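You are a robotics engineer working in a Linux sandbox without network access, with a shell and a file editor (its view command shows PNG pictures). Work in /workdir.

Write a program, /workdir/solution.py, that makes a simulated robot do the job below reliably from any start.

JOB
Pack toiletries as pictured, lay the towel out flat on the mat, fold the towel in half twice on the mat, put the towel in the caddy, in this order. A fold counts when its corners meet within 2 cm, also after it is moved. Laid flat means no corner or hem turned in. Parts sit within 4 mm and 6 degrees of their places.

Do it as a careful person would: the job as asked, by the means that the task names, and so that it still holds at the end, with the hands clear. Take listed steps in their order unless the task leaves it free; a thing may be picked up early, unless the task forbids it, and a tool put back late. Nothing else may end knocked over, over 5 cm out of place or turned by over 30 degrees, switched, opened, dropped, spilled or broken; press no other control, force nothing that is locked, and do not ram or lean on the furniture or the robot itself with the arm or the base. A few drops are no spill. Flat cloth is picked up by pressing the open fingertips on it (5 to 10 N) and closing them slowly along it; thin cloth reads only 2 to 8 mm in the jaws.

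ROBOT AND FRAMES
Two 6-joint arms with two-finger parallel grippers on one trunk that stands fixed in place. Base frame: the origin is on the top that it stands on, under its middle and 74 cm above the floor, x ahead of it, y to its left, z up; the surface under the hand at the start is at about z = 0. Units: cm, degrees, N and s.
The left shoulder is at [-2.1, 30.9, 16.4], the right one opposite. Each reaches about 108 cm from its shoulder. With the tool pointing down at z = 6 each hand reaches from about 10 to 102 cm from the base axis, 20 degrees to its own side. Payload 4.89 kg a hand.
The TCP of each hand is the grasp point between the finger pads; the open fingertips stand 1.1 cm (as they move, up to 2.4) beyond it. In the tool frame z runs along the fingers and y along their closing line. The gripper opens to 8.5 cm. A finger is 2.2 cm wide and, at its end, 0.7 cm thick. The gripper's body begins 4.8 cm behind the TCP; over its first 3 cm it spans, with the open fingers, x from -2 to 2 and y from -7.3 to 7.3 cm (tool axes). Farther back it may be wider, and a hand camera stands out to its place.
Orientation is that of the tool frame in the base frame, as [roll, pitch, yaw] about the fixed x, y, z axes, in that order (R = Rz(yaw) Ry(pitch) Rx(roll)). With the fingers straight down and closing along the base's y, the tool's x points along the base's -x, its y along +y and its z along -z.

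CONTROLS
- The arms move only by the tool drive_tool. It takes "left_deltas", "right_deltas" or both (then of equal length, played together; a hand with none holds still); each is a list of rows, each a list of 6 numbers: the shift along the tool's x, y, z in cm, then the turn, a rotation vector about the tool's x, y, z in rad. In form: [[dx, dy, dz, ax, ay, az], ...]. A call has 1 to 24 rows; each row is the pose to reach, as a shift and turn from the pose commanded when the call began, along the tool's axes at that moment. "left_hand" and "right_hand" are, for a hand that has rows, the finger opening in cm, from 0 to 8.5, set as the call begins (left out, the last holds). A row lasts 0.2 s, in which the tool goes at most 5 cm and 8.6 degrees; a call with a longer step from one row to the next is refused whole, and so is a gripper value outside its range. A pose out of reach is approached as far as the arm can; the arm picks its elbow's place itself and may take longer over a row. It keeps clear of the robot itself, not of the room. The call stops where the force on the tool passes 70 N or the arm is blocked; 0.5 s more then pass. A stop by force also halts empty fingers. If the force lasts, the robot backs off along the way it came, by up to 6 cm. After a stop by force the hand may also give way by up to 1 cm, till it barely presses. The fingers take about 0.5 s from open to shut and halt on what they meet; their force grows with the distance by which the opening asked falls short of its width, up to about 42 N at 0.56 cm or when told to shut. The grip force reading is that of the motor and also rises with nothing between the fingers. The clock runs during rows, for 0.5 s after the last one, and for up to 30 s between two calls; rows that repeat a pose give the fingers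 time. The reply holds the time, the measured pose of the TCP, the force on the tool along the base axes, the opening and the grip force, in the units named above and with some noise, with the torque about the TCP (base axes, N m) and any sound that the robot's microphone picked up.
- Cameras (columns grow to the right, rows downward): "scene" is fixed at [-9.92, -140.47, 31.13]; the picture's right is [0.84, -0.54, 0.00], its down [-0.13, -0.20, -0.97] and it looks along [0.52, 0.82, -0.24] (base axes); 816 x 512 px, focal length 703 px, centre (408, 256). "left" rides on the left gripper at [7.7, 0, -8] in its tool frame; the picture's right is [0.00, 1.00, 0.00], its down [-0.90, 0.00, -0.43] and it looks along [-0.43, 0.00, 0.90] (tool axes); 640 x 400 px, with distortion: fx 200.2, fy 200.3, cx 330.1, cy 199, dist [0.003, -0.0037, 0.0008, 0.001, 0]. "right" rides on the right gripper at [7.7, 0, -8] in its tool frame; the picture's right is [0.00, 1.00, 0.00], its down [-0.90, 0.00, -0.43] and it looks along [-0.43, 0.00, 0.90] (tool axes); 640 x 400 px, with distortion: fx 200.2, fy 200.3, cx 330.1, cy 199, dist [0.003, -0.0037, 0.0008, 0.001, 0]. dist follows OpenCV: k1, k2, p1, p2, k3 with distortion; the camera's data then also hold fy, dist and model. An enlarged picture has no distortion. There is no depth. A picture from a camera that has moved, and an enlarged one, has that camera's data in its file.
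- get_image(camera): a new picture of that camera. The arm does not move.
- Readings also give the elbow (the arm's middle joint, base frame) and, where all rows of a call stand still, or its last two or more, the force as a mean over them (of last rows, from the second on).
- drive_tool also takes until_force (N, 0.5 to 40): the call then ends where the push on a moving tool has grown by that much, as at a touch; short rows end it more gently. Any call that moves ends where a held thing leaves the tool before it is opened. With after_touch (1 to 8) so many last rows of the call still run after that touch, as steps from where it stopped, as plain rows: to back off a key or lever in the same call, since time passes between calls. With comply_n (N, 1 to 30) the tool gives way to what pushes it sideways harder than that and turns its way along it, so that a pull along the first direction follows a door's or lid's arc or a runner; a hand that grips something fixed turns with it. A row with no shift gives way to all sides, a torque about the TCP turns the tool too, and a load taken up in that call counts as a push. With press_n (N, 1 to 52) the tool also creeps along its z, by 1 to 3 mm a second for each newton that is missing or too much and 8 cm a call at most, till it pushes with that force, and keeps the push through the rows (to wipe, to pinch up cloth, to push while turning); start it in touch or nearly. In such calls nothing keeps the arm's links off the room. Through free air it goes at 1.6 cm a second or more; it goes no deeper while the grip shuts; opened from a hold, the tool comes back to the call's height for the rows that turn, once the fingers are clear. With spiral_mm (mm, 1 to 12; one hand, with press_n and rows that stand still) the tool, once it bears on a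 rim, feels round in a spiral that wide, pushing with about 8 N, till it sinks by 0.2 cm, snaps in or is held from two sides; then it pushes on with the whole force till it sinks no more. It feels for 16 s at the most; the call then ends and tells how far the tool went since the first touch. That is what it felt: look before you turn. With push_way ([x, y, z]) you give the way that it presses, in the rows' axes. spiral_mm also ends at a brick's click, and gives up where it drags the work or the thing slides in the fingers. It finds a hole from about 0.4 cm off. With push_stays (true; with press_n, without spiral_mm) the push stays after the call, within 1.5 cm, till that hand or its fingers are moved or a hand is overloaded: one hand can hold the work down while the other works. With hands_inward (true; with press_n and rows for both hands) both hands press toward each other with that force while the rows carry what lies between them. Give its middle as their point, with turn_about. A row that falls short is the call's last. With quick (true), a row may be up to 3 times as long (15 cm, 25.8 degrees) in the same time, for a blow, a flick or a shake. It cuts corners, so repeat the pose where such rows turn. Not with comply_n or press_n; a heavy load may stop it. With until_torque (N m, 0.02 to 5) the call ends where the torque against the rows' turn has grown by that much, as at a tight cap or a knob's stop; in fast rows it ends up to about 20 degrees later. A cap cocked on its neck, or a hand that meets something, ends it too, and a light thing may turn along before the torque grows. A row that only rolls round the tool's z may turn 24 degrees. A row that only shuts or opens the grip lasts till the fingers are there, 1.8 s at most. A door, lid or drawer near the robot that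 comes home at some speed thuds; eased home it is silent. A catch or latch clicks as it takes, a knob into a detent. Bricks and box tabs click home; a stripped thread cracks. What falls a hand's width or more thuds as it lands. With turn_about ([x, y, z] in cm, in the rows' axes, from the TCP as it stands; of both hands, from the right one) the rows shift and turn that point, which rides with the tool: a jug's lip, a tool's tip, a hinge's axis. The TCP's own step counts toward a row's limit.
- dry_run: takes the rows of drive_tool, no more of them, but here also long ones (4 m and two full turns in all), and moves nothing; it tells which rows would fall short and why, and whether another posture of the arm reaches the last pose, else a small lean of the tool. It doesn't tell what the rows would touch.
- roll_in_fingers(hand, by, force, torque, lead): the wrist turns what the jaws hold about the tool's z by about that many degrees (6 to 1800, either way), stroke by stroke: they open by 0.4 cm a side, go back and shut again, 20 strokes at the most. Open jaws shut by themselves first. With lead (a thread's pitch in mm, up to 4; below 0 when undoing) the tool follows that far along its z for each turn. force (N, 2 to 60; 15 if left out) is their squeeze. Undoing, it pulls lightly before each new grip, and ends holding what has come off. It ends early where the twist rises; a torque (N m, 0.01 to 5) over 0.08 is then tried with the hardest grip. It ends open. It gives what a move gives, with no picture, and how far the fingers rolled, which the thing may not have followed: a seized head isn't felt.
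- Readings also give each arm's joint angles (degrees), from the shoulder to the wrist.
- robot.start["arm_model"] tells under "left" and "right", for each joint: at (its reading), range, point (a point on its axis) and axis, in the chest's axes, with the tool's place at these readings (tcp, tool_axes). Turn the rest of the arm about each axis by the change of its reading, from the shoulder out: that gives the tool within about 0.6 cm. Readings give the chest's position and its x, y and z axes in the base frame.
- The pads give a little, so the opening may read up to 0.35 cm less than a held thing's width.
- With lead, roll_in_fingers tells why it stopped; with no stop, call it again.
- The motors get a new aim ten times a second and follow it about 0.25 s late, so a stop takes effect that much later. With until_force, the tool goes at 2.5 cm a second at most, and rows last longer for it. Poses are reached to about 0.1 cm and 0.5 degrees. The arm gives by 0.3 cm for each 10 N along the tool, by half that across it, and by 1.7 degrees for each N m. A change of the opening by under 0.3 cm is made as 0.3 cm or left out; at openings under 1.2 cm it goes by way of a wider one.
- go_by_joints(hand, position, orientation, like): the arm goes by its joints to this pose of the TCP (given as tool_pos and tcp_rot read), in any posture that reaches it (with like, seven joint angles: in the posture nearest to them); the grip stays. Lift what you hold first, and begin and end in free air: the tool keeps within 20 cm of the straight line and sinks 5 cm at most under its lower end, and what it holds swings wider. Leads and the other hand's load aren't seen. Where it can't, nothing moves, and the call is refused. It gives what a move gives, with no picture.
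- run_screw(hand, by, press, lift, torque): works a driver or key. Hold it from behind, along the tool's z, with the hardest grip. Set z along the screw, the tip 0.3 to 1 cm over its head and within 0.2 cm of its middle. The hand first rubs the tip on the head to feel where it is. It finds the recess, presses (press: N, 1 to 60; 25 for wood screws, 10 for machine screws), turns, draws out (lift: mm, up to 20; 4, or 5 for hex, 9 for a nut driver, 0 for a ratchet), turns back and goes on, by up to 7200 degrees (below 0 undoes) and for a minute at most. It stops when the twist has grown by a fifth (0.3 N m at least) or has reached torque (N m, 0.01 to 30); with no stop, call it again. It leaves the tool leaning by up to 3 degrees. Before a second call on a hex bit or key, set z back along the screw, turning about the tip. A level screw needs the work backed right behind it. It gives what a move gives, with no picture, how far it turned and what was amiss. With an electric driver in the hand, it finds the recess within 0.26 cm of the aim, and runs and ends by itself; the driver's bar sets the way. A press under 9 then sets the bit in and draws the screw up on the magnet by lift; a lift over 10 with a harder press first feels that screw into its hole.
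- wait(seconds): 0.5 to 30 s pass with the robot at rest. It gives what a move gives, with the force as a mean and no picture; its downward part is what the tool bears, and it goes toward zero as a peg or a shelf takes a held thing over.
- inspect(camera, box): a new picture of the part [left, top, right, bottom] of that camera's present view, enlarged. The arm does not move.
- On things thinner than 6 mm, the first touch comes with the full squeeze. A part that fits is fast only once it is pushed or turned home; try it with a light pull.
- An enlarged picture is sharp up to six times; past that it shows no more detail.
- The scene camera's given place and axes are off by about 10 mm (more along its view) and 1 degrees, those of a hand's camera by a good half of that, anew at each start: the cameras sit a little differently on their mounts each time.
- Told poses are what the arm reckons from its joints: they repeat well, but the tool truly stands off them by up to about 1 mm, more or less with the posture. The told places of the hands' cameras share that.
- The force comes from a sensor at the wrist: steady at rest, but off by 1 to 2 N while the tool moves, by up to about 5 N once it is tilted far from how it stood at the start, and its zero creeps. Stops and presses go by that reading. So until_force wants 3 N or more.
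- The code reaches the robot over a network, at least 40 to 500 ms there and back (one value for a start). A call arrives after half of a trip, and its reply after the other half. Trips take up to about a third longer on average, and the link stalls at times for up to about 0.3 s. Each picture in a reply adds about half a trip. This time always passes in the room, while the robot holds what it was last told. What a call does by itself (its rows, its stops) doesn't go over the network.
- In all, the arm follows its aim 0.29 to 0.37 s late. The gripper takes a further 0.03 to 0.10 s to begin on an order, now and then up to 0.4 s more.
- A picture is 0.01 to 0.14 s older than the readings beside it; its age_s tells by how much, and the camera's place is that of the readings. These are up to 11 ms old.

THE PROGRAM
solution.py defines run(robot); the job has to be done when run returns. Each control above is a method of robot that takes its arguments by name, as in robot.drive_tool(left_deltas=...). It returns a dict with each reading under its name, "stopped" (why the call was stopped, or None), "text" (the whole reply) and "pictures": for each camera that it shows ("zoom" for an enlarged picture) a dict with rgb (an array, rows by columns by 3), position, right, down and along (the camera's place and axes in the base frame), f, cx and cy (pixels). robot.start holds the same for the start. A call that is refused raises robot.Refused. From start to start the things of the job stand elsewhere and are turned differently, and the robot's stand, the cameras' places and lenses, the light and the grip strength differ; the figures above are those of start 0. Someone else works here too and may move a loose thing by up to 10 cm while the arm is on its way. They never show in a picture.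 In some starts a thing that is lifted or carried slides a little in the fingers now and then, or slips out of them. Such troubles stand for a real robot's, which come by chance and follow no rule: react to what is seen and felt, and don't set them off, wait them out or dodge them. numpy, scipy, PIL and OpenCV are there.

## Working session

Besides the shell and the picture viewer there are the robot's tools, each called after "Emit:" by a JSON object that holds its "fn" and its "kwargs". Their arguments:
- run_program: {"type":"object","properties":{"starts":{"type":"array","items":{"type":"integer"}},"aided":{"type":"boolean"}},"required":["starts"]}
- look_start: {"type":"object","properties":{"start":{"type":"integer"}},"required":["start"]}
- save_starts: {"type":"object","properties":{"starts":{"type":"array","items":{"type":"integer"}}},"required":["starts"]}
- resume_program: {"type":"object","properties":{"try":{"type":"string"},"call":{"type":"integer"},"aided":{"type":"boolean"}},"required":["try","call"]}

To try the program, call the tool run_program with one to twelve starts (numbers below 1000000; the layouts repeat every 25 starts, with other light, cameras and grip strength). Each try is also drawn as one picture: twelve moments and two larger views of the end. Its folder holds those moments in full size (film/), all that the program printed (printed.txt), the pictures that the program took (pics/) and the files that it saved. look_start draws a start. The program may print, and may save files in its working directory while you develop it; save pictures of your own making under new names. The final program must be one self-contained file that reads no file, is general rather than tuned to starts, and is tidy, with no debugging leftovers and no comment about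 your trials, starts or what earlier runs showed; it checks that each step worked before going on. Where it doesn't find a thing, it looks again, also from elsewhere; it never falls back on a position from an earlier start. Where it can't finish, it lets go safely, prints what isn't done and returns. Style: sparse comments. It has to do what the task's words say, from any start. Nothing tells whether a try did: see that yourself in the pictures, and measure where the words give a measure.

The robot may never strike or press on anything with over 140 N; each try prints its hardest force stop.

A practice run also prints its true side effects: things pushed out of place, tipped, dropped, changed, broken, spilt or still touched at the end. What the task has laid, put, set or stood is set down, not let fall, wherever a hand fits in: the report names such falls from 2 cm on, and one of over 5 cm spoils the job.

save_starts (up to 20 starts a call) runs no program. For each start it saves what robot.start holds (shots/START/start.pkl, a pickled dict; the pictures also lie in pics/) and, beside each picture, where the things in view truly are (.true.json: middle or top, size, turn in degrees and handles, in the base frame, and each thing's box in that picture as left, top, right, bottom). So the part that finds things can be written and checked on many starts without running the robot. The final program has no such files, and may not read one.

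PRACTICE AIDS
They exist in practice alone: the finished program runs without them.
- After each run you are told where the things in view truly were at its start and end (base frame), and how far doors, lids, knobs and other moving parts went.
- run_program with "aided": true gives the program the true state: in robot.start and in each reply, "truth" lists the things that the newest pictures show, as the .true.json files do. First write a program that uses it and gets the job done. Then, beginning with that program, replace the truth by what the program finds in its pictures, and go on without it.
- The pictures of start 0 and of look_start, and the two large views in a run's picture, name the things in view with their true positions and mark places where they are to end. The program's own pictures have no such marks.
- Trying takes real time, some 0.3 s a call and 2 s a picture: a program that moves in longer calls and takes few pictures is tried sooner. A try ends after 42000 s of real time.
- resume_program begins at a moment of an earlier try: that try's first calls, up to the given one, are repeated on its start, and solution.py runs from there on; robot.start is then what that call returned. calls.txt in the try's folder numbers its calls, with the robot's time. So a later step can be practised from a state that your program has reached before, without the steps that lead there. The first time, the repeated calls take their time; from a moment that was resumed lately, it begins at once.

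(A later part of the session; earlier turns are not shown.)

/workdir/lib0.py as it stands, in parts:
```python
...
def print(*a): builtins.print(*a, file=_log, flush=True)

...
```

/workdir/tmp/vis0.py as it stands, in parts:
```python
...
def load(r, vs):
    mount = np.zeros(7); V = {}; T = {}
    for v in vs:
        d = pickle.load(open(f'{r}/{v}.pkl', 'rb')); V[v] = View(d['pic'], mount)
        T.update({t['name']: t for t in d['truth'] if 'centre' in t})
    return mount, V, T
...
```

View /workdir/tmp/m.jpg

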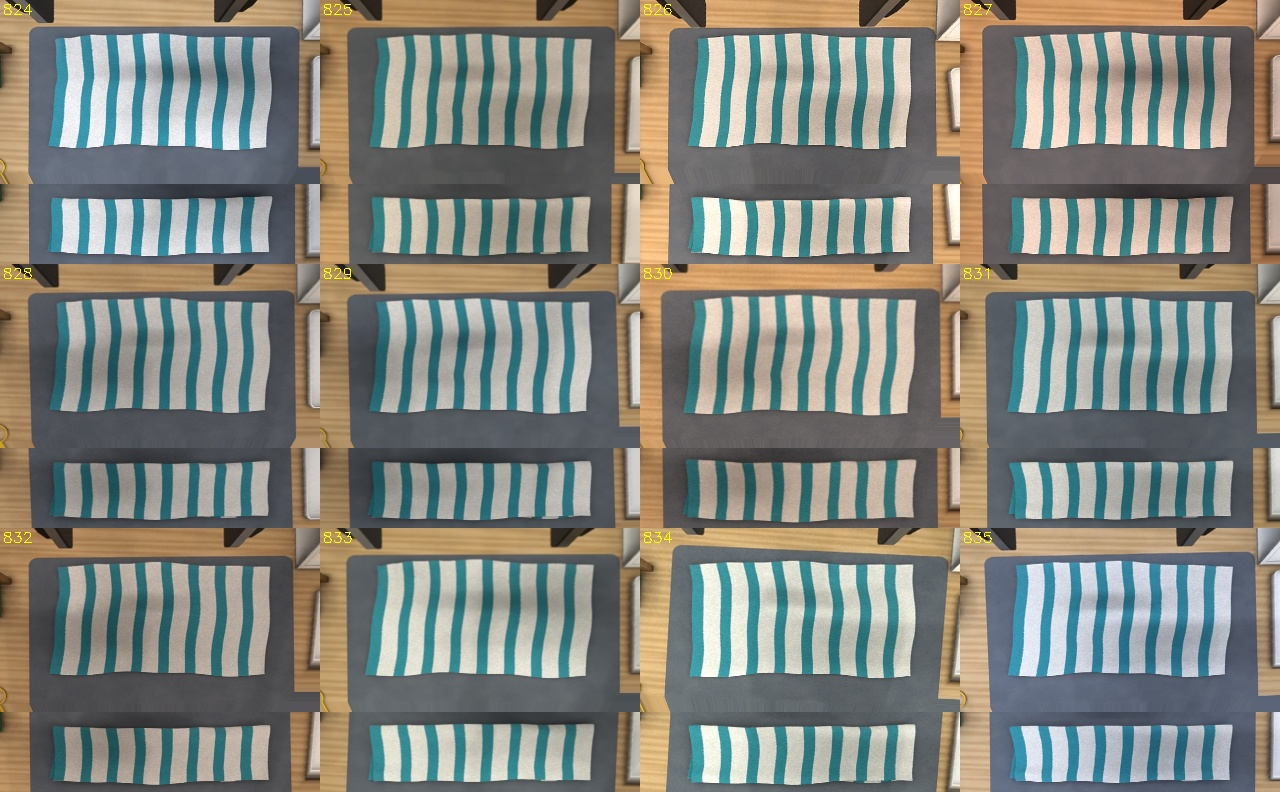

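```bash
cd /workdir && python3 - <<'EOF'
import glob,json,cv2,numpy as np
for d in sorted(glob.glob('runs/163_*')):
    fs=sorted(glob.glob(d+'/pics/*_zoom.json')); z=[json.load(open(f))['position'][2] for f in fs]
    k=next(i for i in range(5,len(z)) if 39.5<z[i]<40.5)
    print(d[-3:],k,len(z)-k,' '.join('%d'%round(v) for v in z[4:k]))
EOF
grep -n -E "open\(|note\(|pickle|imread|truth" solution.py; tail -22 solution.py
```

```text
824 34 23 23 23 23 22 23 13 16 23 22 23 14 16 23 23 23 14 15 13 23 22 23 21 21 18 23 23 23 14 15 22
825 32 22 22 23 13 16 23 22 23 14 16 23 23 22 14 15 23 22 23 21 21 23 22 23 14 22 23 14 15 23
826 32 25 23 23 14 16 23 23 23 14 16 23 22 22 14 23 22 14 15 22 23 22 21 21 23 22 22 14 15 23
827 32 25 23 23 23 22 23 14 16 23 23 22 14 16 22 23 22 14 15 23 22 22 21 21 23 23 23 14 15 23
828 33 27 22 23 13 16 23 23 23 14 22 23 22 14 16 22 23 22 14 15 23 23 22 21 21 22 23 23 14 15 22
829 33 22 22 23 13 22 23 23 14 16 23 23 23 14 16 23 22 23 14 15 23 22 23 21 21 22 23 23 14 15 23
830 29 23 23 22 14 16 23 22 23 14 16 22 23 23 14 15 23 22 22 21 21 23 22 23 14 15 23
831 29 25 23 23 13 16 22 22 22 14 16 23 22 22 14 15 23 23 23 21 21 23 23 22 14 15 23
832 29 23 23 22 14 16 22 23 23 14 16 23 23 22 14 15 23 23 23 21 21 23 23 23 14 15 23
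833 29 25 22 23 13 16 23 23 22 14 16 22 22 23 14 15 23 23 22 21 21 22 23 23 14 15 23
834 33 22 23 22 14 23 22 23 14 16 22 23 23 14 16 23 23 23 14 15 23 23 22 21 21 22 23 23 14 15 23
835 36 23 22 23 13 23 23 23 22 23 23 13 16 22 22 23 14 16 22 23 23 14 15 22 23 23 21 21 23 22 23 14 15 23
    """Sets down what the hand may still hold and takes the hand clear."""
    if arm.is_holding():
        arm.put_down()
    arm.rise(max(1, 28 - arm.pose[2, 3]), step=2)


def run(robot):
    rig = Rig(robot)
    packer = Packer(rig.right)
    to_do = "packing the toiletries; laying out, folding and stowing the towel"
    try:
        rig.drive({arm: arm.path(tool(*arm.pose[:2, 3], 38)) for arm in (rig.left, rig.right)})
        rig.left.travel(tool(36, 55, 40))
        packer.run()
        to_do = "laying out, folding and stowing the towel"
        Folder(rig, packer).run()
        to_do = "packing the toiletries"
        packer.check()
    except (Unfinished, robot.Refused) as reason:
        print(f"Not done: {to_do} ({reason}).")
    for arm in (rig.right, rig.left):
        withdraw(arm)
```

```bash
cd /workdir && python3 - <<'EOF'
import glob,json,cv2,numpy as np
rows=[]
for s,i in ((828,11),(829,6),(834,6),(835,6),(825,26),(826,16)):
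    fs=sorted(glob.glob('runs/163_start%d/pics/*_zoom.png'%s)); r=[]
    for k in (i-2,i,i+1,i+2):
        im=cv2.resize(cv2.imread(fs[k]),(320,200)); cv2.putText(im,'%d %s'%(s,fs[k][-12:-9]),(3,16),0,.55,(0,0,255),2); r.append(im)
    rows.append(np.hstack(r))
cv2.imwrite('tmp/m.jpg',np.vstack(rows))
EOF
```

```text
(no output)
```

View /workdir/tmp/m.jpg

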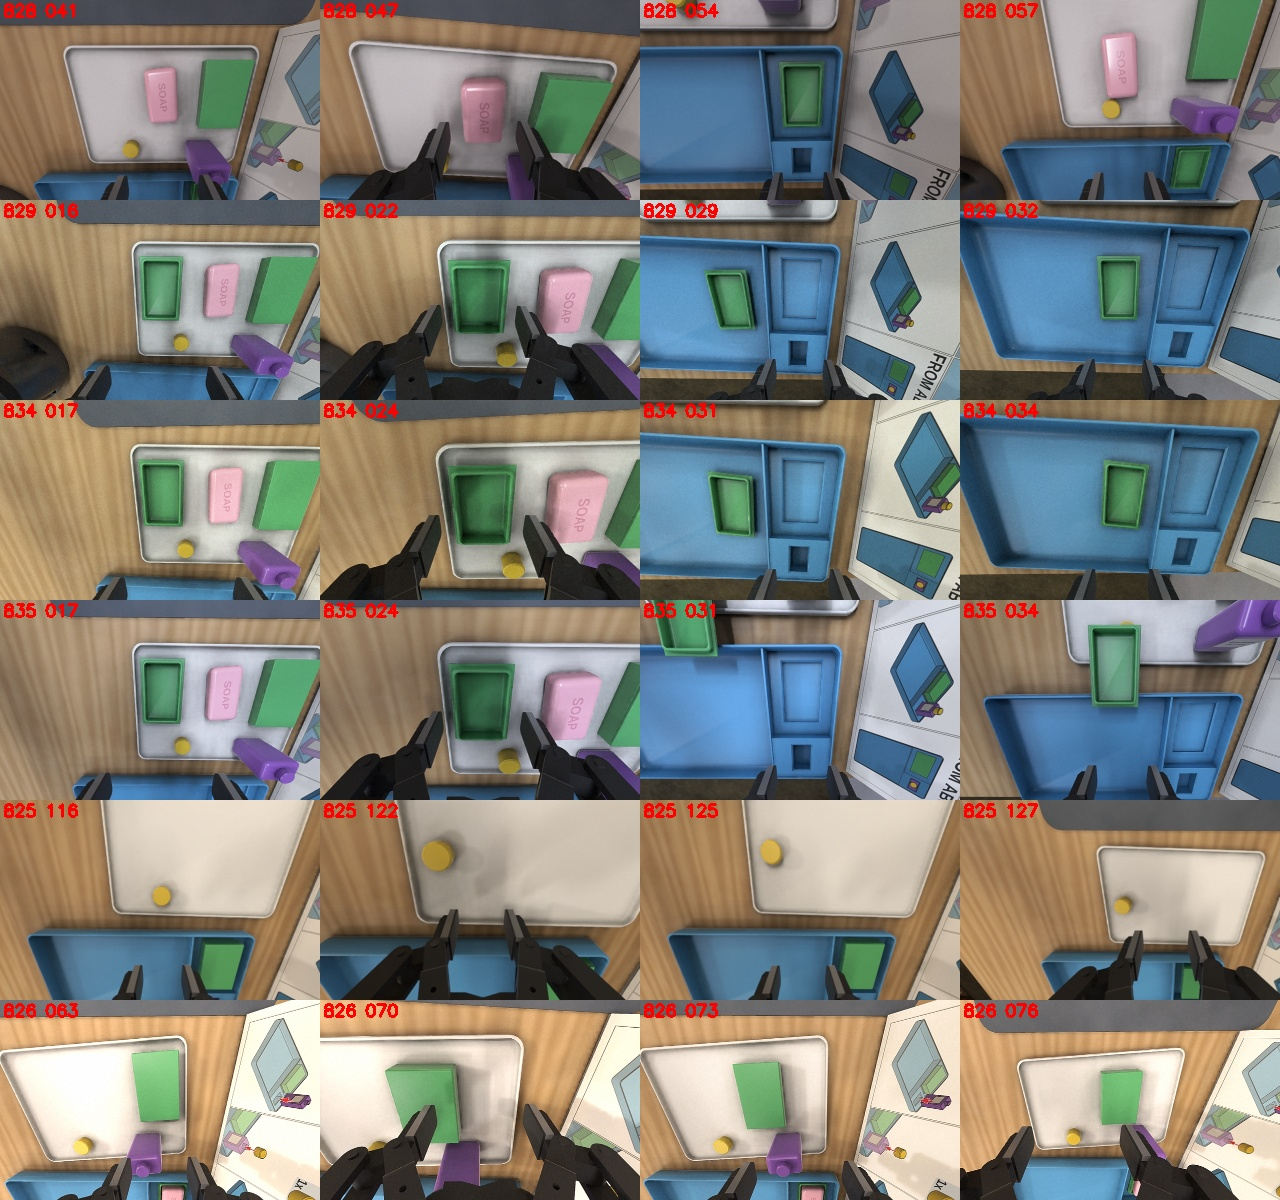

